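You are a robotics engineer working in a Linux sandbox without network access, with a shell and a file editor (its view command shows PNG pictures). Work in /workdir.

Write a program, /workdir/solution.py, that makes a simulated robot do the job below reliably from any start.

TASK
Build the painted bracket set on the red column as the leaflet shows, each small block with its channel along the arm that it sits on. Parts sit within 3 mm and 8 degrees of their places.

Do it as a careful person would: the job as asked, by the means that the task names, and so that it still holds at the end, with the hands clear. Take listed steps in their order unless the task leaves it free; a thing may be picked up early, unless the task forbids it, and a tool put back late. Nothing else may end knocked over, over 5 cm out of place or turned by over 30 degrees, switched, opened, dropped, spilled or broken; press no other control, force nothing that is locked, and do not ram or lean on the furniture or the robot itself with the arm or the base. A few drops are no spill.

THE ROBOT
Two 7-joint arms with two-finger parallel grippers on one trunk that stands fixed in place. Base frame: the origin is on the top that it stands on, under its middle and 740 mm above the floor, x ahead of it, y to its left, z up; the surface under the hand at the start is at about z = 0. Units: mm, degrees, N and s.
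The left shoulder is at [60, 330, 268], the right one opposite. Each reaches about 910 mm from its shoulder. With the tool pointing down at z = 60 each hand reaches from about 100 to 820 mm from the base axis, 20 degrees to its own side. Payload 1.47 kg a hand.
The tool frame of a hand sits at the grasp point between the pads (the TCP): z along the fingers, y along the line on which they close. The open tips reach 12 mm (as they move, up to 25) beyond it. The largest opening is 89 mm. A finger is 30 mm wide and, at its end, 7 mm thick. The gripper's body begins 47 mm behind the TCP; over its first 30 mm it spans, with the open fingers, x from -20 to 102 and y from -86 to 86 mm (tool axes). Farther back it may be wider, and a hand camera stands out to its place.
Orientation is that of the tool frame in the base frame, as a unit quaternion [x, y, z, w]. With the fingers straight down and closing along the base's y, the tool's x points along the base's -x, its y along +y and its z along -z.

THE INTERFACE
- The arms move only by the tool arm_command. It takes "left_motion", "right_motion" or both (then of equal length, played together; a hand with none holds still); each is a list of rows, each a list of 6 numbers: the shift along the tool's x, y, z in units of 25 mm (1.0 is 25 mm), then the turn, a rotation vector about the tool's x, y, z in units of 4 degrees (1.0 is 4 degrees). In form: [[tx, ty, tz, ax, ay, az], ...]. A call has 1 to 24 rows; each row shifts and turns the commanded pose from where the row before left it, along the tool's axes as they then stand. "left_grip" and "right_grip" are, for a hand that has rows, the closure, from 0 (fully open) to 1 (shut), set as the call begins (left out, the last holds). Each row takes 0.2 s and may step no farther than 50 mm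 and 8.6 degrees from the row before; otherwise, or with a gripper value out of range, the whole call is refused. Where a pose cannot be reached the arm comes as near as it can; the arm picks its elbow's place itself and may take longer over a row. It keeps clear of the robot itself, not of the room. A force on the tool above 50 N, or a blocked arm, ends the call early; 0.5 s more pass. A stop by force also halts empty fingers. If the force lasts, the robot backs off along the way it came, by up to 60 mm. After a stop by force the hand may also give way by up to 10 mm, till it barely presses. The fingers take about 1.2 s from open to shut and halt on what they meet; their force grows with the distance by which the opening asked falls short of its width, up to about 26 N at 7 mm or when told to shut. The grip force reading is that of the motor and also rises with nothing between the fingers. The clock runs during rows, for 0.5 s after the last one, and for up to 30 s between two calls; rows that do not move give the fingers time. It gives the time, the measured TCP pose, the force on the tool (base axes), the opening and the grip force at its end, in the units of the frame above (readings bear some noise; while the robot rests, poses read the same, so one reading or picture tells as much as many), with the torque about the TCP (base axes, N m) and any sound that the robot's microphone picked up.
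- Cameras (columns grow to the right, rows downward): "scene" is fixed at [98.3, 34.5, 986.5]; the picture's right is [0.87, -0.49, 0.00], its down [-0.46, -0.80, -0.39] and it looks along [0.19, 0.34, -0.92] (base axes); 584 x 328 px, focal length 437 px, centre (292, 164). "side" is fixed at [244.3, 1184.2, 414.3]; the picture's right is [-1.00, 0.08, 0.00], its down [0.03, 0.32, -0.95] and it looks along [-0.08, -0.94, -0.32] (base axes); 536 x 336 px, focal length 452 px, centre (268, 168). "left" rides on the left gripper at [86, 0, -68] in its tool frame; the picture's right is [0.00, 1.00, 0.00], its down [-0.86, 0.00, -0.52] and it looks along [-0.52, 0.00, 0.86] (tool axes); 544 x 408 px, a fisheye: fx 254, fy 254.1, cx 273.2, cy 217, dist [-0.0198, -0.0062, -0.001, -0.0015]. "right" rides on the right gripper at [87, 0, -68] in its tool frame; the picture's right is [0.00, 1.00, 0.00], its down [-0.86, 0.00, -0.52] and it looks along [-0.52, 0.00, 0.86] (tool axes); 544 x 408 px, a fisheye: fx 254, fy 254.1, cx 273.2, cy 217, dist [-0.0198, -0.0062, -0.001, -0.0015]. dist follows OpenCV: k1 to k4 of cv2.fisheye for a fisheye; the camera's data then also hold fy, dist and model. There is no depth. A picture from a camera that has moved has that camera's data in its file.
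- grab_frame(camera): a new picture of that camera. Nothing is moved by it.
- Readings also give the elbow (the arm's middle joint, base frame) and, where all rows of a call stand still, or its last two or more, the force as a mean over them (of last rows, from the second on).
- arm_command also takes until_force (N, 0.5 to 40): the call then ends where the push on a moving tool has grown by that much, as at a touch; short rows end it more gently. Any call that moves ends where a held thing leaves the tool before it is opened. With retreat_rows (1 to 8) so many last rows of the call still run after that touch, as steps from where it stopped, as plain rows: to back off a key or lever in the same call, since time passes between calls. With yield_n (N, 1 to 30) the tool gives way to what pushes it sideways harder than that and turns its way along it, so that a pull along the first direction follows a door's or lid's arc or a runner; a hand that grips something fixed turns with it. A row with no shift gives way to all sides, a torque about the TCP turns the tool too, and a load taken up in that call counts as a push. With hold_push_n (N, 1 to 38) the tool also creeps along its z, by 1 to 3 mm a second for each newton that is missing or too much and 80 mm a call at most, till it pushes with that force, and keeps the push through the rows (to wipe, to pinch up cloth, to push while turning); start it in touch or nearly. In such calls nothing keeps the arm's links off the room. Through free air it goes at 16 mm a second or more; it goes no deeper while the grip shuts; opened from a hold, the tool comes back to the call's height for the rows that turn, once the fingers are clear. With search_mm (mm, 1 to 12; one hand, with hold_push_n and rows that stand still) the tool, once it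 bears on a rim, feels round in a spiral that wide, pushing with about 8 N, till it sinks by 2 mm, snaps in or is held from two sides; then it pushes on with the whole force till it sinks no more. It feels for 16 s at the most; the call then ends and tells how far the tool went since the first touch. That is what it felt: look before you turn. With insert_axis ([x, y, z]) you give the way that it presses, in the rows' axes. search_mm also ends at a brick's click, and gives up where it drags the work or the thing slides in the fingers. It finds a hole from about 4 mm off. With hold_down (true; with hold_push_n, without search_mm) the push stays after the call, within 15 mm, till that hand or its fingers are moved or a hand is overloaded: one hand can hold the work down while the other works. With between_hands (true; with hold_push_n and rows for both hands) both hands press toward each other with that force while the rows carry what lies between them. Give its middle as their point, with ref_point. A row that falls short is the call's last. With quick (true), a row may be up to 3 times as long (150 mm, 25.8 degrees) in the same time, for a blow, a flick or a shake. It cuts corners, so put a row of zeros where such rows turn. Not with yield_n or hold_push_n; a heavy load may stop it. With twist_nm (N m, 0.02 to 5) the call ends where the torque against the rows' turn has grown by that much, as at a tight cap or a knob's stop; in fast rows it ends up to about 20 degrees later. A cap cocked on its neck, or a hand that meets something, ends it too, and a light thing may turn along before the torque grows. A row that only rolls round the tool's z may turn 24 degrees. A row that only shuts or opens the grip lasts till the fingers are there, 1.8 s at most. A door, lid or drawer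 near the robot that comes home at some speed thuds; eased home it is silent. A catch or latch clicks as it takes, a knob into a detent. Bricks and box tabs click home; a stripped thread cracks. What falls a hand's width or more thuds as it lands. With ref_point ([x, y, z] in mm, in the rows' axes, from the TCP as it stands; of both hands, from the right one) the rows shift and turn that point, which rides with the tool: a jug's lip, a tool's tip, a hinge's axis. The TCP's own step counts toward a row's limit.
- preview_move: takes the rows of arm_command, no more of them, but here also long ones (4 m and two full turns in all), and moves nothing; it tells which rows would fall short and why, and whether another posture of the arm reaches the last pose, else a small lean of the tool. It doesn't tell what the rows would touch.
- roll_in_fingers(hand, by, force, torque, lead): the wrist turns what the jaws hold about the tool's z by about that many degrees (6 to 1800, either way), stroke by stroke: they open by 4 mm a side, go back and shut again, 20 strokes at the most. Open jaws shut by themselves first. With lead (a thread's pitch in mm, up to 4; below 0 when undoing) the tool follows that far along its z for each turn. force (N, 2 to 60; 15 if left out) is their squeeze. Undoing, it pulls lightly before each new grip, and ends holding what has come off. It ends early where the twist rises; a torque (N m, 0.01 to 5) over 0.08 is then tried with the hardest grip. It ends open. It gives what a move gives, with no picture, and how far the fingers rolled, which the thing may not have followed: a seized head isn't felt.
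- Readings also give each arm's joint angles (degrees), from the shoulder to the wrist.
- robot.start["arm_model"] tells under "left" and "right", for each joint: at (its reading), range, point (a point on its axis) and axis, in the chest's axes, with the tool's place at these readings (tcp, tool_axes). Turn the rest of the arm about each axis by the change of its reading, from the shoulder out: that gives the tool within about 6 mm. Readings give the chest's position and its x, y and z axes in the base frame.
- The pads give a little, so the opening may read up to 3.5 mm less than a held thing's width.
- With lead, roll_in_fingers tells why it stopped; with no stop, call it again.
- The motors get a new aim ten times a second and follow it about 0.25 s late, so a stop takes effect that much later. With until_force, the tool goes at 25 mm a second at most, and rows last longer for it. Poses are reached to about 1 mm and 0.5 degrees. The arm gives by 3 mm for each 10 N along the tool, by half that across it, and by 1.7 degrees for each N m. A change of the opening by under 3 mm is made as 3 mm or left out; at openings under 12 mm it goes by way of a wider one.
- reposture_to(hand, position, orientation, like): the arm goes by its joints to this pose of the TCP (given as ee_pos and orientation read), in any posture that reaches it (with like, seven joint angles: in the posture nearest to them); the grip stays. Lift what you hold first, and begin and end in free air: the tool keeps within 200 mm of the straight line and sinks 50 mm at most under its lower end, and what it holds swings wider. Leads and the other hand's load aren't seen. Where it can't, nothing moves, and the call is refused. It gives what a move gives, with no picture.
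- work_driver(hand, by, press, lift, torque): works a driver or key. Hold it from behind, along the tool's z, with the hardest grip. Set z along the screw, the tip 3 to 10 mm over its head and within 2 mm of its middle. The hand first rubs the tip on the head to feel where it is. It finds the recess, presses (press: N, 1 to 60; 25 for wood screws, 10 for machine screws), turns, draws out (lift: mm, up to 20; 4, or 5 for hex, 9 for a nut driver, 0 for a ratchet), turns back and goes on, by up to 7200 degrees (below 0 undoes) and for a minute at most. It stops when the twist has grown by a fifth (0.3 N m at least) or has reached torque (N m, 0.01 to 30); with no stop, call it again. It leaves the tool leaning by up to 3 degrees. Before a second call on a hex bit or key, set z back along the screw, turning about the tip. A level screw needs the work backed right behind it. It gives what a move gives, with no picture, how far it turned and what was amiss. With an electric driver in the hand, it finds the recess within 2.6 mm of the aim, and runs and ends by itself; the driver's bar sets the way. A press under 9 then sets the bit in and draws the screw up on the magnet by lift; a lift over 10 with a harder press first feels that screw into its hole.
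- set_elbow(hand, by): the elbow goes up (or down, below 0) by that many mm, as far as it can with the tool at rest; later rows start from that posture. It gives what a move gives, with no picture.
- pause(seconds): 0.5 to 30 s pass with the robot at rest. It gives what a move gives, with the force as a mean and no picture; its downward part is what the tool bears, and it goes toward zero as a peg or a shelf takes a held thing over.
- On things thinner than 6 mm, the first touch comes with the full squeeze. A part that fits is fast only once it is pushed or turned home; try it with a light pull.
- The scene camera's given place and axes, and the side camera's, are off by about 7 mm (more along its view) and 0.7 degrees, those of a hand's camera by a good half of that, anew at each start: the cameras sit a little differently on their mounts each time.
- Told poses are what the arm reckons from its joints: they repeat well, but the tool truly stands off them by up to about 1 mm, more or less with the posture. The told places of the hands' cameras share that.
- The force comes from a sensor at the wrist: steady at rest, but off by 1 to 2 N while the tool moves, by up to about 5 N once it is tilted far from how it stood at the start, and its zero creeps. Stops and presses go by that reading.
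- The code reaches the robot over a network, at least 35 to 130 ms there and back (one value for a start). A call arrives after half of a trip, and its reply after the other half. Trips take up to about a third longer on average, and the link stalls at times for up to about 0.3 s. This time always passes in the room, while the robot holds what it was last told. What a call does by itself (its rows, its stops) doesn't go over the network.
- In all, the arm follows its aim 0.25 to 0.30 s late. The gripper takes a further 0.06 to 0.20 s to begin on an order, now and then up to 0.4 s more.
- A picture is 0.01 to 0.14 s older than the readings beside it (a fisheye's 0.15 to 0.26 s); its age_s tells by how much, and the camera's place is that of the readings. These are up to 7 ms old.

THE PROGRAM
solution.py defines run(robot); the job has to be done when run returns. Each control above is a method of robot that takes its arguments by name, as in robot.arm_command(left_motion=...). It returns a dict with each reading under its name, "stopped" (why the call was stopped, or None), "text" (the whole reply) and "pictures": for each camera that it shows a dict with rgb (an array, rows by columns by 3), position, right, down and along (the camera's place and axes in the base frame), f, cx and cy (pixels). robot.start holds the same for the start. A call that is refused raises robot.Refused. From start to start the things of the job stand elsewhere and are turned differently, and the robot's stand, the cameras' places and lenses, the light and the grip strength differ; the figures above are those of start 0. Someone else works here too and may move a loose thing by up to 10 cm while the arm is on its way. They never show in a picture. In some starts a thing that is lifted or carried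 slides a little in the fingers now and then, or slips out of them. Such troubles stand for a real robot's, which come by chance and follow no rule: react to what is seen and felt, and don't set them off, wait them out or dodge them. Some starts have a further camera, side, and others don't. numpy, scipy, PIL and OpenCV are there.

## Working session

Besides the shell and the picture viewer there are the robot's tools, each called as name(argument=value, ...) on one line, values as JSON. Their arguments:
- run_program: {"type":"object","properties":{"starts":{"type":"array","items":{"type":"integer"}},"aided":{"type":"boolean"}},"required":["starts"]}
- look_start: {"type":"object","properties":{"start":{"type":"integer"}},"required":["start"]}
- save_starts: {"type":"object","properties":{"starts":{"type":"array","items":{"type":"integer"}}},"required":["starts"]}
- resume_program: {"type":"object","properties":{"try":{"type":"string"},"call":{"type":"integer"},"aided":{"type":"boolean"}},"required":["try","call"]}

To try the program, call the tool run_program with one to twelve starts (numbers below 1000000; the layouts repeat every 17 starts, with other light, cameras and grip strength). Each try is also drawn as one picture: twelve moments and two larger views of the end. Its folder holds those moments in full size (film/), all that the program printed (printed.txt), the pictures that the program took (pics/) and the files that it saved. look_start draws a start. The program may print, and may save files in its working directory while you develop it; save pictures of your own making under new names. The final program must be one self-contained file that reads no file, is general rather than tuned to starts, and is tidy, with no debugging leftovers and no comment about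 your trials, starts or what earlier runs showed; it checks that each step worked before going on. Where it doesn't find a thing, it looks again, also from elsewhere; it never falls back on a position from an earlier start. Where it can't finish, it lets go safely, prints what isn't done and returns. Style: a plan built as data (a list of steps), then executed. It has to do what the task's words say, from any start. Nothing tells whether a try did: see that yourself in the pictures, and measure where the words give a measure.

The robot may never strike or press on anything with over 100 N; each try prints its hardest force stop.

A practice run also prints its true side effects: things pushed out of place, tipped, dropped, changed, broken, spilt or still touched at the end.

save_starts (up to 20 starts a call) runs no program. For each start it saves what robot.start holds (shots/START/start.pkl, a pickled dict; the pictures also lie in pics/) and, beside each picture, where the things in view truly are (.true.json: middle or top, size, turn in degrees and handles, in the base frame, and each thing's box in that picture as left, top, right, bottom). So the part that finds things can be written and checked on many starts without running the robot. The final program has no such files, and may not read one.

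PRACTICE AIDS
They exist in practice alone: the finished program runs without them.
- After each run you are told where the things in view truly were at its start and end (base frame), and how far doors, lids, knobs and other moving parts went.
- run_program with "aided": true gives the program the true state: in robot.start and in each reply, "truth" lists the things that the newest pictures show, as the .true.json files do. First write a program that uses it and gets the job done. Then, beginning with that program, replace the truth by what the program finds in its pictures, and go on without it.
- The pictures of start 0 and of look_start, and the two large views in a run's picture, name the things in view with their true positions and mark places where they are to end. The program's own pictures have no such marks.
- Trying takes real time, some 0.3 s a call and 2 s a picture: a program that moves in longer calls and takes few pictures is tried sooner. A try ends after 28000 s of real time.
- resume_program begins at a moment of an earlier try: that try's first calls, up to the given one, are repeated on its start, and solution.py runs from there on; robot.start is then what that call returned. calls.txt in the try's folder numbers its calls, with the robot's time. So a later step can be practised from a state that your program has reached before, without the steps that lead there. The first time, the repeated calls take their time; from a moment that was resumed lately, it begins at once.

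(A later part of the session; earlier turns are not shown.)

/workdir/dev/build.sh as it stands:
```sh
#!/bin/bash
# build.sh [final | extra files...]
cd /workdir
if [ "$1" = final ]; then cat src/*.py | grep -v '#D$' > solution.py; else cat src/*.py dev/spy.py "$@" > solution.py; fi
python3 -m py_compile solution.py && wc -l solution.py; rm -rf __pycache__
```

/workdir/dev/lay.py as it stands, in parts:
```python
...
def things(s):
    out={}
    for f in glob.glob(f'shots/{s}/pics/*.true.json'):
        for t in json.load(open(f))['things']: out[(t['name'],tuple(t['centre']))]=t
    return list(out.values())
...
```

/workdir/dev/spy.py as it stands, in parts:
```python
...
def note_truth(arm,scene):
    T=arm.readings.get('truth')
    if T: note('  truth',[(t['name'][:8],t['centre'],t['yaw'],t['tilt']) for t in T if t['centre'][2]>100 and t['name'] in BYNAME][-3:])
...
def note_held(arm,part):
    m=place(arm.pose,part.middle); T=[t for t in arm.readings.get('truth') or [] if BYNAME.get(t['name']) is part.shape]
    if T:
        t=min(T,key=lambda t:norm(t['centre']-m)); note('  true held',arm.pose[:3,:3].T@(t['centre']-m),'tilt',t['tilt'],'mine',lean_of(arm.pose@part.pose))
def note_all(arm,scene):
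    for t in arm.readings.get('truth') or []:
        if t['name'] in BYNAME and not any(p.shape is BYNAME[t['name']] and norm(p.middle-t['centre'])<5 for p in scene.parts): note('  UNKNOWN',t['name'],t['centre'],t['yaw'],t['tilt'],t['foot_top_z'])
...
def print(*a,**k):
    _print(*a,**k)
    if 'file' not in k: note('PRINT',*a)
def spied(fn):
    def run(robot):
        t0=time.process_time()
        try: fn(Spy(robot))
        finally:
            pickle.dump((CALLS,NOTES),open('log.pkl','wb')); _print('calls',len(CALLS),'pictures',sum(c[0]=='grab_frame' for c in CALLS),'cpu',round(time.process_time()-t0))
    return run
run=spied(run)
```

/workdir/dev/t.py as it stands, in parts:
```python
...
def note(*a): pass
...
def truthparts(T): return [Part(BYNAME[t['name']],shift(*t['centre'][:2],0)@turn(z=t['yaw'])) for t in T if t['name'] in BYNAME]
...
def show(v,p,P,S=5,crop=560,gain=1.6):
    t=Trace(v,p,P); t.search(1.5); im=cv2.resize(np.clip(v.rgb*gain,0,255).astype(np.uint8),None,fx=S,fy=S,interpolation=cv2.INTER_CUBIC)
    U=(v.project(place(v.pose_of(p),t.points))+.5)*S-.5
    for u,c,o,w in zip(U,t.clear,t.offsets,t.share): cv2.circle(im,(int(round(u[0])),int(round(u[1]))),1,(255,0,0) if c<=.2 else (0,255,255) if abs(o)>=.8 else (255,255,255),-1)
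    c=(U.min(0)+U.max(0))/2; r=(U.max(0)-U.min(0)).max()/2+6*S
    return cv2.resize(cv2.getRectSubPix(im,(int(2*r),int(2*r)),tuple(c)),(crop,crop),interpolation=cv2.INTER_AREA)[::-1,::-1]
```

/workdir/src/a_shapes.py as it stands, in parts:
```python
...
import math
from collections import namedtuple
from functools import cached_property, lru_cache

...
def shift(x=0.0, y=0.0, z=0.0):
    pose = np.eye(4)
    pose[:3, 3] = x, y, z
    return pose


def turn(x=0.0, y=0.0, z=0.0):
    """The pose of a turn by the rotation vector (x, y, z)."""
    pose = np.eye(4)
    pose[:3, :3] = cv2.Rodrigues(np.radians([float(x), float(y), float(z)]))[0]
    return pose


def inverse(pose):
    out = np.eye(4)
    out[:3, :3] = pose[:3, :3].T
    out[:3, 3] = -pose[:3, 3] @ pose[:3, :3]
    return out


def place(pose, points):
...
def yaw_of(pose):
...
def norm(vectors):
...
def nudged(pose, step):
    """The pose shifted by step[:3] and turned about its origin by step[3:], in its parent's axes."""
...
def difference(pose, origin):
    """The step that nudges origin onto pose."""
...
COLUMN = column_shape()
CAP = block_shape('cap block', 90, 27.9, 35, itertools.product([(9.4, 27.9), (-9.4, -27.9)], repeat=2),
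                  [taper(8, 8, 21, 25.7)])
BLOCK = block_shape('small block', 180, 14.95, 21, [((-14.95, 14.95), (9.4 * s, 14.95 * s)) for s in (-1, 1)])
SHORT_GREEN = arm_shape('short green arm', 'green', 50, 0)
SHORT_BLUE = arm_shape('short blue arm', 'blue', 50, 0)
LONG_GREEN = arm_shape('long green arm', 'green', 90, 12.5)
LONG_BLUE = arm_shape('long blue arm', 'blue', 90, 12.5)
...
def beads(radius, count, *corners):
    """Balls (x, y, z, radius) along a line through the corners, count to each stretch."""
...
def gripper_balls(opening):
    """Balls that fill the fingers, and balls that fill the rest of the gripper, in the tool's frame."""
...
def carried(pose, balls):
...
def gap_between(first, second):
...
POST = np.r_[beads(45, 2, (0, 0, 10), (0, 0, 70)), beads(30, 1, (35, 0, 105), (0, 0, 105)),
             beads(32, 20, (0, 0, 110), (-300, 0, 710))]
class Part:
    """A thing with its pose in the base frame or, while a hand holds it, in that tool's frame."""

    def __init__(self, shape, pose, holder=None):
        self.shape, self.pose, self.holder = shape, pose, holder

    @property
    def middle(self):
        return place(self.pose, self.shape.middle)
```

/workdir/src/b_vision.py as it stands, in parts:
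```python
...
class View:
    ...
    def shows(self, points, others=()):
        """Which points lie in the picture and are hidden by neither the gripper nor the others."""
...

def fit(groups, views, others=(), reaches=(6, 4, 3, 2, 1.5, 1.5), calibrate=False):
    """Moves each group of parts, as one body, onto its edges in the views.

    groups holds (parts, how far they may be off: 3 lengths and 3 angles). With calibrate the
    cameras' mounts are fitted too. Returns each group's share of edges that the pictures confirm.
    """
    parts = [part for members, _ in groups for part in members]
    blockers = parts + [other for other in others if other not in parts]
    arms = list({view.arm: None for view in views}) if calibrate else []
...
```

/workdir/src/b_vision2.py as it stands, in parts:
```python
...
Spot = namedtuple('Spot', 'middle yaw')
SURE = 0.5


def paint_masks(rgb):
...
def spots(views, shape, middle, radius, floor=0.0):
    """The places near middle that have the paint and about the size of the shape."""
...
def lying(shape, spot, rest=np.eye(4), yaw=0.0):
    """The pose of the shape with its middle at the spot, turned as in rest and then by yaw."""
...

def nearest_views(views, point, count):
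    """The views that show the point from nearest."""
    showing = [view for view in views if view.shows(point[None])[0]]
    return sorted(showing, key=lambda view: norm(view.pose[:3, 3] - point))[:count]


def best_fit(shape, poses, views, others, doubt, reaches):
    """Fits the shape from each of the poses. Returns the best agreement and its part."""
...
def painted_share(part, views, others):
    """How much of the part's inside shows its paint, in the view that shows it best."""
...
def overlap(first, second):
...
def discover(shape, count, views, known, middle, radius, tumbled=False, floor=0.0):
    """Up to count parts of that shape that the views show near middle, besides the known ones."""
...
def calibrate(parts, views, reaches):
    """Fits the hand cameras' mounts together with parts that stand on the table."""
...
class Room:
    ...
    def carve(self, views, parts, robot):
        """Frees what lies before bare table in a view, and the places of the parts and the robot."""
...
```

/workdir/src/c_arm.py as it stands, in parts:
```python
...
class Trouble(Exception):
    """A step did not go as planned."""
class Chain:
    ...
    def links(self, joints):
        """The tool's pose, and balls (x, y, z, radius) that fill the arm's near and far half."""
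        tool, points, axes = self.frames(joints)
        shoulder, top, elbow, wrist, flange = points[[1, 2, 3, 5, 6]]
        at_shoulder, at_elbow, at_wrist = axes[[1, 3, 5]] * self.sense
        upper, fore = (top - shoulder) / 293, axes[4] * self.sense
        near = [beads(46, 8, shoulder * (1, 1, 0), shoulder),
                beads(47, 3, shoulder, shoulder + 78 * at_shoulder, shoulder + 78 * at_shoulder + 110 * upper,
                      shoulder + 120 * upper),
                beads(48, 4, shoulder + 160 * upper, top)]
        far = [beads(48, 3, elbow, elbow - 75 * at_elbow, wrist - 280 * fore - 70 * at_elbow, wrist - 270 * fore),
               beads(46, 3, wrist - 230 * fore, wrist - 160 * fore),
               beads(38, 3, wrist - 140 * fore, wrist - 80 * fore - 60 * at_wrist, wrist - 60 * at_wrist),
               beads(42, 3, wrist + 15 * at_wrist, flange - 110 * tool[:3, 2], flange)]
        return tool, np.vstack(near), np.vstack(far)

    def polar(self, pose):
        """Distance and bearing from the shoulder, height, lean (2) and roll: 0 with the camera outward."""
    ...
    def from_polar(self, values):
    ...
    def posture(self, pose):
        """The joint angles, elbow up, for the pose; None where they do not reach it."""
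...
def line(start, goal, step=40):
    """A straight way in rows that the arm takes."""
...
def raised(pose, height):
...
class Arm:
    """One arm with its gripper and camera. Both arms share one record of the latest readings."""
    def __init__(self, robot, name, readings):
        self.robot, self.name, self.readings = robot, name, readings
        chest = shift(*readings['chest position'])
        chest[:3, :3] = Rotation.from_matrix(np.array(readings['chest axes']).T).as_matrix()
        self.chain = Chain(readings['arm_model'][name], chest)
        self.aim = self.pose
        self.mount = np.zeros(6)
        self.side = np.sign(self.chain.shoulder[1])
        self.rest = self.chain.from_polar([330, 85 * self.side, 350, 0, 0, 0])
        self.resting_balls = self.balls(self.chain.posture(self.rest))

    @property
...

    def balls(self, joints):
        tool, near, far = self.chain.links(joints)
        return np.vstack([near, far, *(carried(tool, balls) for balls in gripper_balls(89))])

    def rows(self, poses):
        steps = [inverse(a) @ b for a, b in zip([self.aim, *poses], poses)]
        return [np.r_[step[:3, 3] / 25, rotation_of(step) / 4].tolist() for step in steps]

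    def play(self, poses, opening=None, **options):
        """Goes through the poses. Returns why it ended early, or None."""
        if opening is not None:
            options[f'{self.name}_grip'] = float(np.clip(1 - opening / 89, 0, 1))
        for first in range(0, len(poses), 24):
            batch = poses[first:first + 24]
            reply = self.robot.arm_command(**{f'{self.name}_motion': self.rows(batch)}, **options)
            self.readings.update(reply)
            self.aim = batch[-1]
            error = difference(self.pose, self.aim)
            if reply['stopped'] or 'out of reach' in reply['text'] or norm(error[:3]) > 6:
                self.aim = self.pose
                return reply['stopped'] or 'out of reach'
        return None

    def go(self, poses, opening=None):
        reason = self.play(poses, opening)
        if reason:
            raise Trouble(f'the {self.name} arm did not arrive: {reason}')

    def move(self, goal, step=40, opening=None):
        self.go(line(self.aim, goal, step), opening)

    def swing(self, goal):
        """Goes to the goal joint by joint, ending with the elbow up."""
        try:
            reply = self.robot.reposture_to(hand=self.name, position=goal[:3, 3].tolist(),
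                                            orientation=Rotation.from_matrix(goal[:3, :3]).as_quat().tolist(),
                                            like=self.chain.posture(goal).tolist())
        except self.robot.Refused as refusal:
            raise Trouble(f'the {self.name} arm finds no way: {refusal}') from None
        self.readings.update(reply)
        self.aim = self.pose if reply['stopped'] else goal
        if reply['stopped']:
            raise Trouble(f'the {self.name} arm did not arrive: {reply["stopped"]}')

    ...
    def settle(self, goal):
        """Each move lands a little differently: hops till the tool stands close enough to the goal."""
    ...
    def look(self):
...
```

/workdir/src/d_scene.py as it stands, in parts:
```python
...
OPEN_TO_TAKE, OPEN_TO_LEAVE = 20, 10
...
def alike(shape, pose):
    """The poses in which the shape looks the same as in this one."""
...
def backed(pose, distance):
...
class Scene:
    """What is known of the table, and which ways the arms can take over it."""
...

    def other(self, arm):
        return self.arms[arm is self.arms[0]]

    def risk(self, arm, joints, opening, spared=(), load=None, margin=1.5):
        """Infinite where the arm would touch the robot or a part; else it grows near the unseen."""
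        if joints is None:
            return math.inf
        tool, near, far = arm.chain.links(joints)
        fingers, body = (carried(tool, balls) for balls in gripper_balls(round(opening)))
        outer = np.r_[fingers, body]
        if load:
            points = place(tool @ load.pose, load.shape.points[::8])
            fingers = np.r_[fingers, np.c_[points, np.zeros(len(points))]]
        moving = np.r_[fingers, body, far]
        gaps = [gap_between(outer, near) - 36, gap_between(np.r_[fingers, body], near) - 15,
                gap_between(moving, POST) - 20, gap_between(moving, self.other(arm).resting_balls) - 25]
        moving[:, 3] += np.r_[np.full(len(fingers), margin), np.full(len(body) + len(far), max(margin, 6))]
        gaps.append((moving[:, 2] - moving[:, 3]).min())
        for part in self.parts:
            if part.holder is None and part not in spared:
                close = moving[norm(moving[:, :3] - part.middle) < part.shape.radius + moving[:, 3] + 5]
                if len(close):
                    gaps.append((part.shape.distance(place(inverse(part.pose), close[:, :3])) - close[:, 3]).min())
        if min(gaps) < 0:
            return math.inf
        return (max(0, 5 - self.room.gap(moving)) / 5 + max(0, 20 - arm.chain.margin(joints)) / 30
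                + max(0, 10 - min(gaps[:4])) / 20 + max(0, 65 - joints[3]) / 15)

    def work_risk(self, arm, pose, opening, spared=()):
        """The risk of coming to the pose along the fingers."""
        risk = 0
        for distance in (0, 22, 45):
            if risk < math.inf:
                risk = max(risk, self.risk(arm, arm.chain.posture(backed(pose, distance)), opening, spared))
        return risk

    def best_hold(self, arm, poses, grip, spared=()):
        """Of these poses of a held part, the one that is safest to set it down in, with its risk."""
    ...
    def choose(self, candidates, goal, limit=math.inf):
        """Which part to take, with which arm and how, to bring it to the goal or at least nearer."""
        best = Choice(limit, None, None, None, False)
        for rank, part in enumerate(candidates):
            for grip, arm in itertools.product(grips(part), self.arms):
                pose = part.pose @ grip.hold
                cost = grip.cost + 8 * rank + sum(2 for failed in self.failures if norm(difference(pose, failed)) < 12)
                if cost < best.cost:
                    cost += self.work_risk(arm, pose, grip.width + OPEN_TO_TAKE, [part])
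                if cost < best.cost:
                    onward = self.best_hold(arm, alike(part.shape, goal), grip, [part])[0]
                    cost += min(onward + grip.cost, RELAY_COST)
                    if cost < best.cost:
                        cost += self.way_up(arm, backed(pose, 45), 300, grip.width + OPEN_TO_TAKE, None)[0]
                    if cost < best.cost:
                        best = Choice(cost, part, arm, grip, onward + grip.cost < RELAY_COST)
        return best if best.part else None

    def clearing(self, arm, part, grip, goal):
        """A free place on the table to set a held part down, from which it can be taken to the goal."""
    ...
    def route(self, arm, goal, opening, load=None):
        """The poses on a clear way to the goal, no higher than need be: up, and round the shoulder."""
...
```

```bash
cd /workdir && python3 - <<'E'
p='src/c_arm.py'; s=open(p).read()
s=s.replace("beads(46, 8, shoulder * (1, 1, 0), shoulder),","beads(51, 5, shoulder * (1, 1, 0), shoulder * (1, 1, 0.6)), beads(46, 2, shoulder * (1, 1, 0.75), shoulder),")
s=s.replace("""        self.resting_balls = self.balls(self.chain.posture(self.rest))
""","""        tool, near, far = self.chain.links(self.chain.posture(self.rest))
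        hand = [carried(tool, balls) for balls in gripper_balls(89)]
        self.resting_space = np.r_[near + (0, 0, 0, 41), np.vstack([far, *hand]) + (0, 0, 0, 25)]
""")
a=s.index("    def balls(self, joints)"); b=s.index("    def rows(")
s=s[:a]+s[b:]
s=s.replace("""            reply = self.robot.arm_command(**{f'{self.name}_motion': self.rows(batch)}, **options)
            self.readings.update(reply)
""","""            reply = self.order('arm_command', **{f'{self.name}_motion': self.rows(batch)}, **options)
""")
s=s.replace("""    def rows(self""","""    def order(self, control, **arguments):
        try:
            reply = getattr(self.robot, control)(**arguments)
        except self.robot.Refused as refusal:
            raise Trouble(f'the {self.name} arm refused: {refusal}') from None
        self.readings.update(reply)
        return reply

    def rows(self""")
a=s.index("        try:\n            reply = self.robot.reposture_to"); b=s.index("        self.aim = self.pose if reply['stopped']")
s=s[:a]+"""        reply = self.order('reposture_to', hand=self.name, position=goal[:3, 3].tolist(),
                           orientation=Rotation.from_matrix(goal[:3, :3]).as_quat().tolist(),
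                           like=self.chain.posture(goal).tolist())
"""+s[b:]
s=s.replace("""    @property
    def force(self):
        return np.array(self.readings[f'{self.name}_force'])

    @property
    def joints(self):
        return np.array(self.readings[f'{self.name}_joint angles'])

""","")
open(p,'w').write(s)
p='src/d_scene.py'; s=open(p).read()
s=s.replace("gap_between(moving, self.other(arm).resting_balls) - 25]","gap_between(moving, self.other(arm).resting_space)]")
s=s.replace("sum(2 for failed in self.failures if","sum(5 for failed in self.failures if")
open(p,'w').write(s)
E
cat > src/e_job.py <<'E'


# ---------------------------------------------------------------- the plan

# place: in the column's frame; guides: what the part is fitted into; rim: from how high up.
Step = namedtuple('Step', 'name shape place guides rim')
ACROSS = turn(z=90)
PLAN = [
    Step('cap block', CAP, shift(z=125.2), ['column'], 12),
    Step('short green arm', SHORT_GREEN, shift(z=146.2), ['cap block'], 14),
    Step('short blue arm', SHORT_BLUE, ACROSS @ shift(z=146.2), ['cap block', 'short green arm'], 26),
    Step('lower block 1', BLOCK, shift(50, 0, 172.2), ['short green arm'], 7),
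    Step('lower block 2', BLOCK, shift(-50, 0, 172.2), ['short green arm'], 7),
    Step('lower block 3', BLOCK, ACROSS @ shift(50, 0, 172.2), ['short blue arm'], 7),
    Step('lower block 4', BLOCK, ACROSS @ shift(-50, 0, 172.2), ['short blue arm'], 7),
    Step('long green arm', LONG_GREEN, shift(z=172.2), ['lower block 1', 'lower block 2'], 9),
    Step('long blue arm', LONG_BLUE, ACROSS @ shift(z=172.2), ['lower block 3', 'lower block 4', 'long green arm'], 38),
    Step('upper block 1', BLOCK, shift(90, 0, 210.7), ['long green arm'], 7),
    Step('upper block 2', BLOCK, shift(-90, 0, 210.7), ['long green arm'], 7),
    Step('upper block 3', BLOCK, ACROSS @ shift(90, 0, 210.7), ['long blue arm'], 7),
    Step('upper block 4', BLOCK, ACROSS @ shift(-90, 0, 210.7), ['long blue arm'], 7),
]
PLACES = {'column': np.eye(4), **{step.name: step.place for step in PLAN}}
KIT = (CAP, LONG_GREEN, LONG_BLUE, SHORT_GREEN, SHORT_BLUE, BLOCK)
TRIES = 10


# ---------------------------------------------------------------- keeping track of things

# Where each hand looks from: distance and bearing from its shoulder, and the camera's side.
LOOKOUTS = [(400, 65, -100), (400, 25, 100), (560, 15, 0), (420, -15, -100), (560, -30, 0), (400, -50, 100)]
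MORE_LOOKOUTS = [(320, -60, -60), (540, -50, 110), (300, -10, 30), (560, -5, -110), (300, 35, -40), (520, 50, 110)]


def nearest(poses, pose):
    return min(poses, key=lambda other: norm(difference(other, pose)))


class Scout:
    """Moves the arms over the table and keeps the scene in line with what their cameras show."""

    def __init__(self, robot):
        readings = dict(robot.start)
        self.arms = [Arm(robot, name, readings) for name in ('left', 'right')]
        self.scene = Scene(self.arms)

    def travel(self, arm, goal):
        """Brings a hand to the goal on a clear way, once the other one is at rest."""
        scene, other = self.scene, self.scene.other(arm)
        if norm(difference(other.aim, other.rest)) > 10 and goal is not arm.rest:
            self.travel(other, other.rest)
        change = difference(goal, arm.aim)
        if norm(change[:3]) > 120 or norm(change[3:]) > 25 or any(
                scene.passing_risk(arm, pose, 1.5) == math.inf for pose in line(arm.aim, goal, 20)):
            first, *vias = scene.route(arm, goal, arm.opening, scene.load(arm))
            arm.move(first)
            for via in vias:
                arm.swing(via)
        arm.move(goal, 25)

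    def pictures(self, arm, pose):
        """Two pictures from different places, the last one from the pose."""
        heading = yaw_of(pose @ turn(x=180))
        sides = [shift(*place(turn(z=heading + direction), (60, 0, height))) @ pose
                 for height in (5, 40) for direction in (180, 135, -135, 90, -90, 0)]
        risks = [self.scene.passing_risk(arm, side, 6) + 0.2 * rank for rank, side in enumerate(sides)]
        views = []
        for stand in ([sides[np.argmin(risks)]] if min(risks) < math.inf else []) + [pose]:
            self.travel(arm, stand)
            views.append(arm.look())
        return views

    def survey(self, lookouts):
        """Pictures of the whole table by both hands."""
        views = []
        for arm, (distance, bearing, roll) in itertools.product(self.arms, lookouts):
            with suppress(Trouble):
                self.travel(arm, arm.chain.from_polar([distance, bearing * arm.side, 340, 0, 0, roll * arm.side]))
                views.append(arm.look())
        return views

    def look_around(self, arm, point, height, rolls=(-110, 0, 110)):
        """Pictures from over the point, with the camera on different sides."""
        distance, bearing = arm.chain.polar(shift(*point))[:2]
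        views = []
        for roll in rolls:
            for up, out in itertools.product((0, 50, 100, 150), (0, -90, 90)):
                pose = arm.chain.from_polar([np.clip(distance + out, 250, 600), bearing, height + up, 0, 0, roll])
                if self.scene.passing_risk(arm, pose, 25) < 1:
                    self.travel(arm, pose)
                    views.append(arm.look())
                    break
        return views

    def prepare(self):
        """Finds the column and the parts, maps the free room and calibrates the hand cameras."""
        scene, views = self.scene, []
        for arm in self.arms:
            arm.move(raised(arm.aim, max(0, 350 - arm.aim[2, 3])))
            self.travel(arm, arm.rest)
        for lookouts in (LOOKOUTS, MORE_LOOKOUTS):
            views += self.survey(lookouts)
            calibrate([Part(shape, lying(shape, spot)) for shape in KIT for spot in spots(views, shape, TABLE, 700)],
                      views, (10, 8, 6, 4, 3, 2))
            for column in discover(COLUMN, 1, views, [], TABLE, 750):
                column.pose = nearest(alike(COLUMN, column.pose), shift(*column.pose[:3, 3]) @ ACROSS)
                scene.built, scene.loose = {'column': column}, []
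                for shape in KIT:
                    scene.loose += discover(shape, self.missing(shape), views, scene.parts, column.middle, 520)
            if scene.built and not any(map(self.missing, KIT)):
                break
        if not scene.built:
            raise Trouble('the column is not in sight')
        scene.map_room(views)
        for arm in self.arms[::-1]:
            views += self.look_around(arm, scene.column.middle, 190)
        agreement = calibrate(scene.parts, views, (3, 2, 1.5, 1.5))
        self.update(views, scene.column.middle, 600)
        note('prepare', agreement, [arm.mount for arm in self.arms], len(scene.loose), len(views))  #D
        scene.map_room(views)

    def missing(self, shape):
        return sum(step.shape is shape for step in PLAN) - sum(part.shape is shape for part in self.scene.parts)

    def confirm(self, part, views):
        """Fits a loose part anew. Tells whether the views show it about where it was."""
        doubt = (4, 4, 1, 0.1, 0.1, 4) if part.foot < 100 else (3, 3, 2, 3, 3, 3)
        agreement, fitted = best_fit(part.shape, [part.pose], views, self.scene.besides(part), doubt, COARSE)
        note('confirm', part.shape.name, agreement, fitted and difference(fitted.pose, part.pose))  #D
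        if agreement > SURE:
            part.pose = fitted.pose
        return agreement > SURE

    def showing(self, part, views):
        """The nearest views in which little of the part is hidden."""
        corners, others = place(part.pose, part.shape.corners), self.scene.besides(part)
        return [view for view in nearest_views(views, part.middle, 4, others) if view.shows(corners, others).mean() > 0.6]

    def update(self, views, middle, radius):
        """Brings what is known of the loose parts near middle in line with the views."""
        scene, doubtful = self.scene, []
        for part in scene.loose:
            if part.holder is None and norm(part.middle[:2] - middle[:2]) < radius:
                showing = self.showing(part, views)
                if showing and not self.confirm(part, showing):
                    doubtful.append((part, painted_share(part, showing, scene.parts)))
        for part, _ in doubtful:
            scene.loose.remove(part)
        for shape in filter(self.missing, KIT):
            scene.loose += discover(shape, self.missing(shape), views, scene.parts, middle, radius + 100)
        for part, painted in doubtful:
            if painted > 0.7 and self.missing(part.shape) and not any(overlap(other, part) for other in scene.loose):
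                scene.loose.append(part)

    def follow_column(self, views):
        """Fits the column, with what is built on it, anew. Tells whether the views show it about where it was."""
        built = list(self.scene.built.values())
        fitted = [Part(part.shape, part.pose) for part in built]
        agreement, = fit([(fitted, (3, 3, 1, 0.05, 0.05, 2))], views, self.scene.loose)
        note('column', agreement, difference(fitted[0].pose, built[0].pose))  #D
        if agreement > SURE:
            for part, twin in zip(built, fitted):
                part.pose = twin.pose
        return agreement > SURE

    def find_column(self, arm):
        """Looks for the column, which may have been moved with all that is built on it."""
        scene = self.scene
        views = self.look_around(arm, scene.column.middle, 300)
        for lookouts in ((), LOOKOUTS):
            views += self.survey(lookouts)
            if self.follow_column(nearest_views(views, scene.column.middle, 3)):
                return
            for found in discover(COLUMN, 1, views, [], scene.column.middle, 200):
                change = nearest(alike(COLUMN, found.pose), scene.column.pose) @ inverse(scene.column.pose)
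                for part in scene.built.values():
                    part.pose = change @ part.pose
                return
        raise Trouble('the column is not in sight')

    def search(self, arm, point):
        """Looks round the point, and then farther, for the parts whose place is not known."""
        scene = self.scene
        views = self.look_around(arm, point, 240)
        self.update(views, point, 250)
        for lookouts in (LOOKOUTS, MORE_LOOKOUTS):
            if any(map(self.missing, KIT)):
                views += self.survey(lookouts)
                self.update(views, scene.column.middle, 600)
        note_all(arm, self.scene)  #D


# ---------------------------------------------------------------- building

# Where a part is tried when it does not go in at once: along the camera's view and across it.
FEELERS = [[(0, 0), (0.8, 0), (-0.8, 0), (0, 0.7), (0, -0.7)],
           [(0, 0), (1.5, 0), (-1.5, 0), (0.8, 0.7), (0.8, -0.7), (-0.8, 0.7), (-0.8, -0.7)]]
PLAY = np.array([0.2, 0.2, 0.5, 0, 0, 0.3])
STEADY = (0.6, 0.6, 0.3, 0.1, 0.1, 1)


class Builder(Scout):
    """Carries out the steps of the plan."""

    def __init__(self, robot):
        super().__init__(robot)
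        self.arm, self.grip = self.arms[0], None

    def goal_of(self, step):
        """Where the step's part fits into its guides, drawn toward its true place as far as the play allows."""
        guides = [(self.scene.built[name], PLACES[name]) for name in step.guides]
        planned = np.vstack([place(pose, part.shape.corners) for part, pose in guides])
        actual = np.vstack([place(part.pose, part.shape.corners) for part, _ in guides])
        a, b = ((points - points.mean(0))[:, :2] @ (1, 1j) for points in (planned, actual))
        goal = shift(*actual.mean(0)) @ turn(z=np.angle(np.vdot(a, b), deg=True)) @ shift(*-planned.mean(0)) @ step.place
        return nudged(goal, difference(self.scene.column.pose @ step.place, goal).clip(-PLAY, PLAY))

    def sight(self, part):
        """Brings the open hand over a part, and makes sure of its place and of what lies round it."""
        scene, arm = self.scene, self.arm
        for _ in range(3):
            expected = part.pose
            views = self.pictures(arm, backed(part.pose @ self.grip.hold, 40))
            if not self.confirm(part, views):
                scene.loose.remove(part)
                raise Trouble(f'the {part.shape.name} is no longer in its place')
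            if norm(difference(part.pose, expected)) < 8:
                break
        known = len(scene.loose)
        self.update(views, part.middle, 170)
        if len(scene.loose) < known or part not in scene.loose:
            raise Trouble(f'something near the {part.shape.name} is no longer in its place')

    def take(self, part):
        """Grips a part and lifts it."""
        scene, arm, grip = self.scene, self.arm, self.grip
        scene.failures.append(part.pose @ grip.hold)
        arm.grip(grip.width + OPEN_TO_TAKE)
        self.sight(part)
        pose, rise = part.pose @ grip.hold, 8 if part.foot < 100 else 40
        if scene.work_risk(arm, pose, grip.width + OPEN_TO_TAKE, [part]) == math.inf:
            raise Trouble(f'the {part.shape.name} cannot be gripped that way')
        arm.move(backed(pose, 30), 10)
        arm.go(line(arm.aim, pose, 5) + [pose], until_force=10)
        arm.grip(0)
        note('gripped', arm.opening, difference(arm.pose, pose))  #D
        if abs(arm.opening - grip.width) > 4:
            raise Trouble(f'the fingers did not close on the {part.shape.name}')
        scene.failures.pop()
        part.pose, part.holder = inverse(arm.pose) @ part.pose, arm
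        arm.move(raised(arm.aim, rise), 4)
        arm.move(backed(arm.aim, 37), 13)
        self.check_hold([arm.look()])

    def check_hold(self, views):
        """Fits the held part anew, as it may have slid or turned between the pads."""
        part = self.scene.load(self.arm)
        others, reaches = self.scene.besides(part), (4, 3, 2, 1.5, 1.5)
        steady = Part(part.shape, part.pose, self.arm)
        best = (fit([([steady], (2, 0.5, 0.4, 0.5, 1, 0.5))], views, others, reaches)[0] + 0.07, steady)
        first = best[0] - 0.07  #D
        for x, z, pitch in itertools.product((0, -4, 4, -9, 9), (0, 4), (0, -8, 8)) if best[0] < 0.9 else ():
            slid = Part(part.shape, shift(x, 0, z + 20) @ turn(y=pitch) @ shift(z=-20) @ part.pose, self.arm)
            agreement, = fit([([slid], (3, 0.5, 2, 0.5, 4, 0.5))], views[-1:], others, reaches)
            best = max(best, (agreement, slid), key=lambda entry: entry[0])
        note('hold', first, best[0], 'steady' if best[1] is steady else 'SLID', difference(best[1].pose, part.pose))  #D
        if best[0] < SURE:
            raise Trouble(f'the {part.shape.name} does not sit in the fingers as it should')
        part.pose = best[1].pose
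        note_held(self.arm, part)  #D

    def let_go(self):
        arm, part = self.arm, self.scene.load(self.arm)
        part.pose, part.holder = arm.pose @ part.pose, None
        arm.grip(self.grip.width + OPEN_TO_LEAVE)
        arm.move(backed(arm.aim, 10), 5)
        arm.move(backed(arm.aim, 35), 12)

    def set_down(self, goal):
        """Sets the held part on a free place of the table from which it can be taken to the goal."""
        arm, part = self.arm, self.scene.load(self.arm)
        rest = self.scene.clearing(arm, part, self.grip, goal)
        pose = rest @ inverse(part.pose)
        self.travel(arm, raised(backed(pose, 30), 15))
        arm.move(raised(pose, 12), 10)
        arm.play(line(arm.aim, raised(pose, -4), 2), until_force=5)
        self.let_go()
        part.pose = rest

    def line_up(self, step):
        """Brings the held part over its place and measures both by sight. Returns the part's goal."""
        scene, arm, part = self.scene, self.arm, self.scene.load(self.arm)
        for _ in range(3):
            risk, goal = scene.best_hold(arm, alike(part.shape, self.goal_of(step)), self.grip)
            if risk == math.inf:
                break
            views = self.pictures(arm, raised(goal @ inverse(part.pose), step.rim + 25))
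            self.check_hold(views)
            if self.follow_column(views):
                agreement = fit([([scene.built[name]], STEADY) for name in step.guides], views, scene.parts, (2, 1.5, 1.5))
                note('guides', agreement)  #D
                return nearest(alike(part.shape, self.goal_of(step)), goal)
            self.find_column(arm)
        raise Trouble(f'the {step.name} cannot be lined up with its place')

    def lower(self, step, goal, feelers):
        """Lowers the held part by feel, at and around its goal. Tells whether it went in."""
        arm = self.arm
        pose = goal @ inverse(self.scene.load(arm).pose)
        heading = turn(z=yaw_of(pose @ turn(x=180)))
        arm.move(raised(pose, step.rim + 4), 10)
        for along, across in feelers:
            arm.settle(shift(*place(heading, (along, across, step.rim + 3))) @ pose)
            stop = arm.play(line(arm.aim, raised(arm.aim, pose[2, 3] - arm.aim[2, 3] - 1), 2), until_force=6)
            note('down', (along, across), difference(arm.pose, pose), arm.readings[arm.name + '_force'], stop and stop[:25])  #D
            if abs(arm.opening - self.grip.width) > 4 or 'left the tool' in (stop or ''):
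                raise Trouble(f'the {step.name} slipped out of the fingers')
            if arm.pose[2, 3] - pose[2, 3] < 2.2:
                return True
        arm.move(raised(pose, step.rim + 25), 6)
        return False

    def seat(self, step):
        """Fits the held part into its place, lets go and checks that it sits there."""
        scene, arm, part = self.scene, self.arm, self.scene.load(self.arm)
        if not any(self.lower(step, self.line_up(step), feelers) for feelers in FEELERS):
            raise Trouble(f'the {step.name} does not go in')
        self.let_go()
        scene.loose.remove(part)
        part.pose = nearest(alike(part.shape, part.pose), self.goal_of(step))
        scene.built[step.name] = part
        self.verify(step, self.pictures(arm, arm.aim))
        note_truth(arm, scene)  #D

    def verify(self, step, views):
        """Measures a built part. One that is off its place counts as loose again, one that is gone as missing."""
        scene, part, goal = self.scene, self.scene.built[step.name], self.goal_of(step)
        others = scene.besides(part)
        agreement, = fit([([part], (1, 1, 1, 1, 1, 1))], views, others, (3, 2, 1.5, 1.5))
        first = agreement  #D
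        if agreement < 0.75:
            poses = [raised(goal, height) @ turn(y=pitch) for height in (step.rim / 2, step.rim) for pitch in (0, -8, 8)]
            perched, twin = best_fit(part.shape, poses, views, others, (3, 3, 3, 5, 5, 4), COARSE)
            if perched > max(agreement + 0.1, SURE):
                agreement, part.pose = perched, twin.pose
        error = difference(part.pose, goal)
        note('after', first, agreement, error, 'to column', difference(inverse(scene.column.pose @ step.place) @ part.pose, np.eye(4)))  #D
        if agreement < 0.4 or norm(error[:3]) > 2.5 or norm(error[3:]) > 6:
            del scene.built[step.name]
            scene.loose += [part] if agreement > SURE else []
            raise Trouble(f'the {step.name} does not sit in its place')

    def carry_out(self, step):
        """Brings a part of the step's kind to its place, or to where it can be taken there."""
        scene, goal = self.scene, self.goal_of(step)
        candidates = sorted((part for part in scene.loose if part.shape is step.shape),
                            key=lambda part: norm(part.middle[:2] - scene.column.middle[:2]))
        choice = scene.choose(candidates, goal)
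        if not choice:
            raise Trouble(f'no {step.shape.name} is within reach')
        note('=====', step.name, choice.arm.name, round(choice.cost, 1), choice.direct, choice.part.pose[:3, 3], choice.arm.chain.polar(choice.part.pose @ choice.grip.hold))  #D
        self.arm, self.grip = choice.arm, choice.grip
        self.take(choice.part)
        if choice.direct:
            self.seat(step)
        else:
            self.set_down(goal)

    def empty_hand(self, goal):
        """Sets down what the hand still holds, opens it and draws it back."""
        arm, part = self.arm, self.scene.load(self.arm)
        if part:
            arm.grip(0)
            if abs(arm.opening - self.grip.width) < 4:
                arm.move(raised(arm.aim, 10), 5)
                return self.set_down(goal)
            self.scene.loose.remove(part)
        if self.grip:
            arm.grip(max(arm.opening, self.grip.width + OPEN_TO_LEAVE))
            arm.play(line(arm.aim, backed(arm.aim, 30), 10))

    def undone(self, plan):
        return [step for step in plan if step.name not in self.scene.built]

    def execute(self, plan):
        """Works on the first step that is not done, till all are; after a setback it looks round first."""
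        tries, setback = Counter(), False
        while self.undone(plan):
            step = self.undone(plan)[0]
            tries[step.name] += 1
            if tries[step.name] > TRIES:
                raise Trouble(f'the {step.name} could not be set in its place')
            try:
                if setback:
                    point = self.arm.pose[:3, 3]
                    self.empty_hand(self.goal_of(step))
                    self.search(self.arm, point)
                setback = False
                self.carry_out(step)
            except Trouble as trouble:
                print(f'Setback at the {step.name}: {trouble}')
                setback = True

    def stand_back(self):
        """Lets go of what is still held and brings both hands clear."""
        with suppress(Trouble):
            if self.scene.load(self.arm):
                self.empty_hand(self.goal_of(self.undone(PLAN)[0]))
        for arm in self.arms:
            with suppress(Trouble):
                self.travel(arm, arm.rest)


def run(robot):
    builder = Builder(robot)
    try:
        builder.prepare()
        builder.execute(PLAN)
    except Trouble as trouble:
        print(f'Giving up: {trouble}')
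    builder.stand_back()
    undone = [step.name for step in builder.undone(PLAN)]
    print(f'Not done: {", ".join(undone)}' if undone else 'The bracket set is built.')
E
python3 - <<'E'
p='/workdir/src/a_shapes.py'; s=open(p).read()
s=s.replace("from collections import namedtuple\n","from collections import Counter, namedtuple\nfrom contextlib import suppress\n")
s+='''
    @property
    def foot(self):
        return place(self.pose, self.shape.corners)[:, 2].min()
'''
open(p,'w').write(s)
p='/workdir/src/b_vision.py'; s=open(p).read()
s=s.replace("def fit(groups, views, others=(), reaches=(6, 4, 3, 2, 1.5, 1.5), calibrate=False):","COARSE = (6, 4, 3, 2, 1.5, 1.5)\n\n\ndef fit(groups, views, others=(), reaches=COARSE, calibrate=False):")
open(p,'w').write(s)
p='/workdir/src/b_vision2.py'; s=open(p).read()
s=s.replace("SURE = 0.5\n","SURE = 0.5\nTABLE = (300, 100)\n")
s=s.replace('''def nearest_views(views, point, count):
    """The views that show the point from nearest."""
    showing = [view for view in views if view.shows(point[None])[0]]''','''def nearest_views(views, point, count, others=()):
    """The views that show the point from nearest."""
    showing = [view for view in views if view.shows(point[None], others)[0]]''')
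open(p,'w').write(s)
p='/workdir/src/d_scene.py'; s=open(p).read()
s=s.replace('''    def other(self, arm):
        return self.arms[arm is self.arms[0]]
''','''    @property
    def column(self):
        return self.built['column']

    def besides(self, part):
        return [other for other in self.parts if other is not part]

    def other(self, arm):
        return self.arms[arm is self.arms[0]]

    def load(self, arm):
        return next((part for part in self.loose if part.holder is arm), None)

    def map_room(self, views):
        """Notes the room that the views show to be free, and the stretch of table that the kit lies on."""
        shoulders = [arm.chain.shoulder for arm in self.arms]
        stands = [beads(63, 6, shoulder * (1, 1, 0), shoulder) for shoulder in shoulders]
        self.room.carve(views, self.parts, np.vstack([POST[:6], *stands]))
        corners = [place(part.pose, part.shape.corners) for part in self.parts]
        self.outline = ConvexHull(np.vstack(corners + shoulders)[:, :2])
''')
s=s.replace('''    def work_risk(self''','''    def passing_risk(self, arm, pose, margin):
        """The risk of the pose for the hand as it is, with its load."""
        return self.risk(arm, arm.chain.posture(pose), arm.opening, (), self.load(arm), margin)

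    def work_risk(self''')
open(p,'w').write(s)
p='/workdir/src/c_arm.py'; s=open(p).read()
s=s.replace('''    def go(self, poses, opening=None):
        reason = self.play(poses, opening)''','''    def go(self, poses, **options):
        reason = self.play(poses, **options)''')
s=s.replace('''    def move(self, goal, step=40, opening=None):
        self.go(line(self.aim, goal, step), opening)''','''    def move(self, goal, step=40):
        self.go(line(self.aim, goal, step))''')
open(p,'w').write(s)
E
cat > dev/plan.py <<'E'
exec(open('/workdir/dev/lay.py').read().split("if __name__")[0])
import time,sys,os
os.chdir('/workdir')
def setup(s):
    st=pickle.load(open(f'shots/{s}/start.pkl','rb')); rd=dict(st)
    arms=[Arm(None,n,rd) for n in ('left','right')]; S=Scene(arms); P=truthparts(things(s))
    S.room.depth=S.room.depth*0+500.
    col=[p for p in P if p.shape is COLUMN][0]; S.built['column']=col; S.loose=[p for p in P if p is not col]
    col.pose=nearest(alike(COLUMN,col.pose),shift(*col.pose[:3,3])@ACROSS)
    S.outline=ConvexHull(np.vstack([place(p.pose,p.shape.corners)[:,:2] for p in P]+[a.chain.shoulder[:2] for a in arms]))
    for a in arms: a.aim=a.rest
    return S,arms,col
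def simulate(S,col,steps,quiet=2.5):
    out=[]
    for step in steps:
        goal=col.pose@step.place
        for k in range(5):
            c=S.choose(sorted([p for p in S.loose if p.shape is step.shape],key=lambda p:norm(p.middle[:2]-col.middle[:2])),goal)
            if not c: out.append(step.name+':NONE'); return out
            A=c.arm; S.other(A).aim=S.other(A).rest; g=c.part.pose@c.grip.hold; txt=f'{step.name[:7]}{step.name[-2:]}:{A.name[0]}{c.cost:.1f}'; loud=c.cost>quiet
            try:
                v=S.route(A,backed(g,40),c.grip.width+20); A.aim=backed(g,45)
                c.part.pose=inverse(c.grip.hold); c.part.holder=A
                if c.direct: to=S.best_hold(A,alike(step.shape,goal),c.grip)[1]
                else: to=S.clearing(A,c.part,c.grip,goal); txt+='R'
                v=S.route(A,raised(to@c.grip.hold,60),c.grip.width,c.part)
            except Trouble as e: txt+=' '+str(e)+str((c.part.holder is not None,g[:3,3].round(),A.chain.polar(g).round(),A.chain.polar(A.aim).round())); to=goal; loud=True
            if loud: out.append(txt)
            c.part.pose=to; c.part.holder=None; A.aim=backed(to@c.grip.hold,45)
            if c.direct: S.loose.remove(c.part); S.built[step.name]=c.part; break
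    return out
if __name__=='__main__':
  for s in range(int(sys.argv[1]),17,2):
    S,arms,col=setup(s); t0=time.time(); out=simulate(S,col,PLAN); print(s,round(time.time()-t0),' '.join(out),flush=True)
E
dev/build.sh; (OMP_NUM_THREADS=1 python3 dev/plan.py 0 > /tmp/p0.txt 2>&1 & OMP_NUM_THREADS=1 python3 dev/plan.py 1 > /tmp/p1.txt 2>&1; wait); cat /tmp/p0.txt /tmp/p1.txt | sort -n | cut -c1-300
```

```text
1504 solution.py
0 4 lower b 2:l8.0 lower b 3:l8.1 lower b 4:l8.0 long grrm:l3.3 upper b 1:l8.0 upper b 2:l8.3 upper b 3:l11.1 upper block 4:NONE
1 4 short grm:l5.6 lower b 1:l3.0 lower b 3:l7.9 upper b 2:l7.4 upper b 4:l3.5
2 4 long grrm:l5.6 upper b 1:l3.0 upper b 3:l3.4
3 4 short grm:r3.1 upper b 4:l3.1
4 4 long grrm:l3.5 upper b 4:l3.2
5 4 lower b 4:r3.2 long grrm:l7.4
6 4 upper b 2:l3.2
7 5 lower b 2:l3.5 lower b 3:l8.3 lower b 4:l11.6 upper b 1:l13.6 upper b 2:l8.0 upper b 3:l8.2 upper block 4:NONE
8 4 short grm:r3.1 long grrm:r3.1
9 4 lower b 1:l3.0 lower b 4:l3.2 upper b 3:r3.3
10 4 cap block:l3.0 lower b 2:l3.0 lower b 3:r3.3 upper b 2:r3.2
11 5 lower b 2:l7.8 lower b 3:l3.2 lower b 4:r5.1 upper b 2:l5.4
12 4 lower b 3:l3.1 upper b 1:l5.9
13 4 lower b 3:l3.0 lower b 4:l3.1 upper b 3:l5.2
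14 5 long grrm:r7.5 upper b 4:l3.1
15 6 short brm:l3.1 lower b 1:l3.5 lower b 2:l3.0 lower b 3:l9.9R lower b 3:l3.3 upper b 2:l3.4
16 5 lower b 1:l3.0 lower b 2:l3.0 lower b 3:l3.0 lower b 4:l5.8 long grrm:l3.5 upper b 2:r5.2
```

```bash
cd /workdir; cat dev/exp4.py; python3 - <<'E'
import pickle
for r in ('011_start3','012_start3'):
    d=pickle.load(open(f'/workdir/runs/{r}/log.pkl','rb')); C=d[0] if isinstance(d,tuple) else d
    P=[c for c in C if c[0]=='preview_move']; print(r,len(P))
    for c in P[:2]+P[-1:]: print({k:(v if k!='pictures' else '') for k,v in c[2].items() if k in('text','stopped')})
E
```

```text
def run2(robot):
    rd=dict(robot.start); LA=Arm(robot,'left',rd); RA=Arm(robot,'right',rd)
    col=[t for t in rd['truth'] if t['name']=='column plinth'][0]['centre']
    def repo(A,b):
        q=A.chain.posture(b)
        for k in range(3):
            try:
                r=robot.reposture_to(hand=A.name,position=b[:3,3].tolist(),orientation=Rotation.from_matrix(b[:3,:3]).as_quat().tolist(),like=q.tolist()); break
            except robot.Refused as e:
                print('refused',A.name,A.joints,q)
                if k: return
                m=A.chain.from_polar((A.chain.polar(A.pose)+A.chain.polar(b))/2); repo(A,m)
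        rd.update(r); A.aim=b
    for A,O,s in ((RA,LA,-1),(LA,RA,1)):
        repo(O,O.chain.from_polar([430,-s*90,350,0,0,0]))
        for r,b,roll in ((400,-50,100),(420,-15,-100),(400,25,100),(380,65,-100))[::-s]:
            repo(A,A.chain.from_polar([r,s*b,340,0,0,s*roll])); A.look()
        p=A.chain.polar(shift(*col)); 
        repo(A,A.chain.from_polar([np.clip(p[0]-100,300,420),np.clip(p[1],-50,50),340,0,0,0]))
        for roll in (-20,150):
            repo(A,A.chain.from_polar([np.clip(p[0]-100,300,420),np.clip(p[1],-50,50),210,0,0,roll])); A.look()
        A.move(raised(A.aim,130))
    repo(LA,LA.chain.from_polar([430,90,350,0,0,0]))
    robot.grab_frame(camera='scene')
run=spied(run2)
011_start3 0
012_start3 58
{'stopped': None, 'text': 'every row is in reach'}
{'stopped': None, 'text': 'every row is in reach'}
{'stopped': None, 'text': 'every row is in reach'}
```

```bash
cd /workdir && cat > dev/exp5.py <<'E'

def run2(robot):
    B=Builder(robot); L,R=B.arms; rng=np.random.default_rng(1); out=[]
    for arm in B.arms:
        arm.move(raised(arm.aim, max(0, 350 - arm.aim[2, 3]))); B.travel(arm, arm.rest)
    for A,n,base in ((L,170,L),(R,90,L)):
        B.travel(A,A.chain.from_polar([330,0,340,0,0,0] if A is L else [560,60,340,0,0,0]))
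        for opening in (50,89):
          A.grip(opening)
          for k in range(n//2):
            if A is L:
                bearing=rng.uniform(-50,60); roll=rng.uniform(-165,165); tilt=rng.choice([0,0,-15,-25,-35,15,25,35,45]); z=rng.choice([25,35,45,70,110,200])
                far=A.chain.from_polar([260,bearing,z+30,0,0,roll])@turn(y=tilt); far[2,3]=z
                d=-turn(z=bearing)[:3,0]
            else:
                bearing=rng.uniform(-90,30); roll=rng.uniform(-165,165); tilt=rng.choice([0,-15,-25,-35,15,25,35]); z=rng.choice([25,35,45,70])
                p=base.chain.shoulder*(1,1,0)+turn(z=bearing)[:3,0]*230; pol=A.chain.polar(shift(*p))
                far=A.chain.from_polar([pol[0],pol[1],z,0,0,roll])@turn(y=tilt); d=-turn(z=bearing)[:3,0]
            a=A.chain.polar(A.aim); b=A.chain.polar(raised(far,100))
            poses=[A.chain.from_polar(a+(b-a)*s) for s in (.25,.5,.75,1)]+[far]+[shift(*d*10*i)@far for i in range(1,20)]
            r=robot.preview_move(**{A.name+'_motion':A.rows(poses)}); out.append((A.name,opening,poses,r['text']))
        B.travel(A,A.rest)
    pickle.dump(out,open('guard.pkl','wb'))
_note=note
def note(*a): pass
run=spied(run2)
E
sed -i 's/^run=spied(run)$/run=spied(run)/' dev/spy.py; dev/build.sh dev/exp5.py
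```

```text
1530 solution.py
```

run_program(starts=[3], aided=true)

```text
start 3: the program ran to its end; ended at 73 s after 292 calls; force stops 0; side effects: none; picture: runs/016_start3/film.png
truly, at the start (base frame, mm): column plinth middle [408.0, -78.0, 69.0], turned -168.0 degrees; large cap block middle [254.0, 19.0, 18.0], turned 57.0 degrees; short green arm middle [164.0, 179.0, 17.0], turned 106.0 degrees; short blue arm middle [418.0, 179.0, 17.0], turned 73.0 degrees; small block middle [155.0, 69.0, 11.0], turned -111.0 degrees; small block middle [304.0, -340.0, 11.0], turned -169.0 degrees; small block middle [262.0, -82.0, 11.0], turned 110.0 degrees; small block middle [245.0, -173.0, 11.0], turned -59.0 degrees; long green arm middle [271.0, 210.0, 23.0], turned 74.0 degrees; long blue arm middle [353.0, 203.0, 23.0], turned -89.0 degrees; small block middle [203.0, -73.0, 11.0], turned 39.0 degrees; small block middle [339.0, -247.0, 11.0], turned 64.0 degrees; small block middle [107.0, -11.0, 11.0], turned 145.0 degrees; small block middle [444.0, -235.0, 11.0], turned 19.0 degrees; leaflet middle [612.0, 1.0, 133.0], turned -90.0 degrees; marble slab middle [338.0, -485.0, 89.0], turned -90.0 degrees
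truly, at the end (base frame, mm): column plinth middle [408.0, -78.0, 69.0], turned -168.0 degrees; large cap block middle [254.0, 19.0, 18.0], turned 57.0 degrees; short green arm middle [164.0, 179.0, 17.0], turned 106.0 degrees; short blue arm middle [418.0, 179.0, 17.0], turned 73.0 degrees; small block middle [155.0, 69.0, 11.0], turned -111.0 degrees; small block middle [304.0, -340.0, 11.0], turned -169.0 degrees; small block middle [262.0, -82.0, 11.0], turned 110.0 degrees; small block middle [245.0, -173.0, 11.0], turned -59.0 degrees; long green arm middle [271.0, 210.0, 23.0], turned 74.0 degrees; long blue arm middle [353.0, 203.0, 23.0], turned -89.0 degrees; small block middle [203.0, -73.0, 11.0], turned 39.0 degrees; small block middle [339.0, -247.0, 11.0], turned 64.0 degrees; small block middle [107.0, -11.0, 11.0], turned 145.0 degrees; small block middle [444.0, -235.0, 11.0], turned 19.0 degrees; carved bracket middle [244.0, -545.0, 46.0], turned -180.0 degrees; carved bracket middle [244.0, -505.0, 46.0], turned -180.0 degrees
calls 293 pictures 0 cpu 1
```

```bash
cd /workdir && cat > /tmp/gd.py <<'E'
exec(open('/workdir/dev/t.py').read())
import re,collections
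out=pickle.load(open('runs/016_start3/guard.pkl','rb')); C,N=pickle.load(open('runs/016_start3/log.pkl','rb'))
arms={n:Arm(None,n,dict(C[0][2])) for n in ('left','right')}
print(out[0][3][:700]); 
rows=[]
for h,op,poses,t in out:
    m=re.search(r'row (\d+): ([^;]*); short by ([\d.]+) mm and ([\d.]+)',t)
    if not m: rows.append((h,op,'none',None,None)); continue
    k=int(m[1])-1
    if k<5: rows.append((h,op,'early '+m[2],None,None)); continue
    d=poses[k][:3,3]-poses[k-1][:3,3]; P=shift(*-d/10*min(float(m[3]),10))@poses[k]; rows.append((h,op,m[2],P,float(m[3])))
print(collections.Counter(r[:3] for r in rows))
pickle.dump(rows,open('/tmp/rows.pkl','wb'))
E
OMP_NUM_THREADS=1 python3 /tmp/gd.py
```

```text
left hand would fall short: row 12, 13, 14, 15, 16, 17, 18, 19, 20, 21, 22, 23, 24 (row 12: joint 4, 7 at its end (1 is at the shoulder); short by 6.0 mm and 0.0 degrees; no clear posture reaches the last pose from here)
Counter({('left', 89, "the arm would meet the robot's body"): 53, ('left', 50, "the arm would meet the robot's body"): 48, ('right', 89, 'early the arm would meet the other arm'): 16, ('left', 50, 'joint 4 at its end (1 is at the shoulder)'): 15, ('right', 50, 'the arm would meet the other arm'): 13, ('right', 50, "the arm would meet the robot's body"): 13, ('left', 89, 'joint 4 at its end (1 is at the shoulder)'): 12, ('right', 89, 'the arm would meet the other arm'): 12, ('right', 50, 'early the arm would meet the other arm'): 11, ('right', 89, "the arm would meet the robot's body"): 10, ('left', 50, 'joint 2, 4 at its end (1 is at the shoulder)'): 9, ('right', 50, 'early the arm is stretched'): 8, ('left', 89, 'joint 2, 4 at its end (1 is at the shoulder)'): 7, ('left', 50, 'early joint 4 at its end (1 is at the shoulder)'): 6, ('right', 89, 'early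 the arm is stretched'): 6, ('left', 89, 'early joint 2, 4 at its end (1 is at the shoulder)'): 5, ('left', 50, 'early joint 2, 4 at its end (1 is at the shoulder)'): 3, ('left', 89, "early the arm would meet the robot's body"): 3, ('left', 89, 'early joint 4 at its end (1 is at the shoulder)'): 3, ('left', 50, 'joint 4, 7 at its end (1 is at the shoulder)'): 2, ('left', 50, "early the arm would meet the robot's body"): 2, ('left', 89, 'joint 4, 7 at its end (1 is at the shoulder)'): 2, ('right', 89, "early the arm would meet the robot's body"): 1})
```

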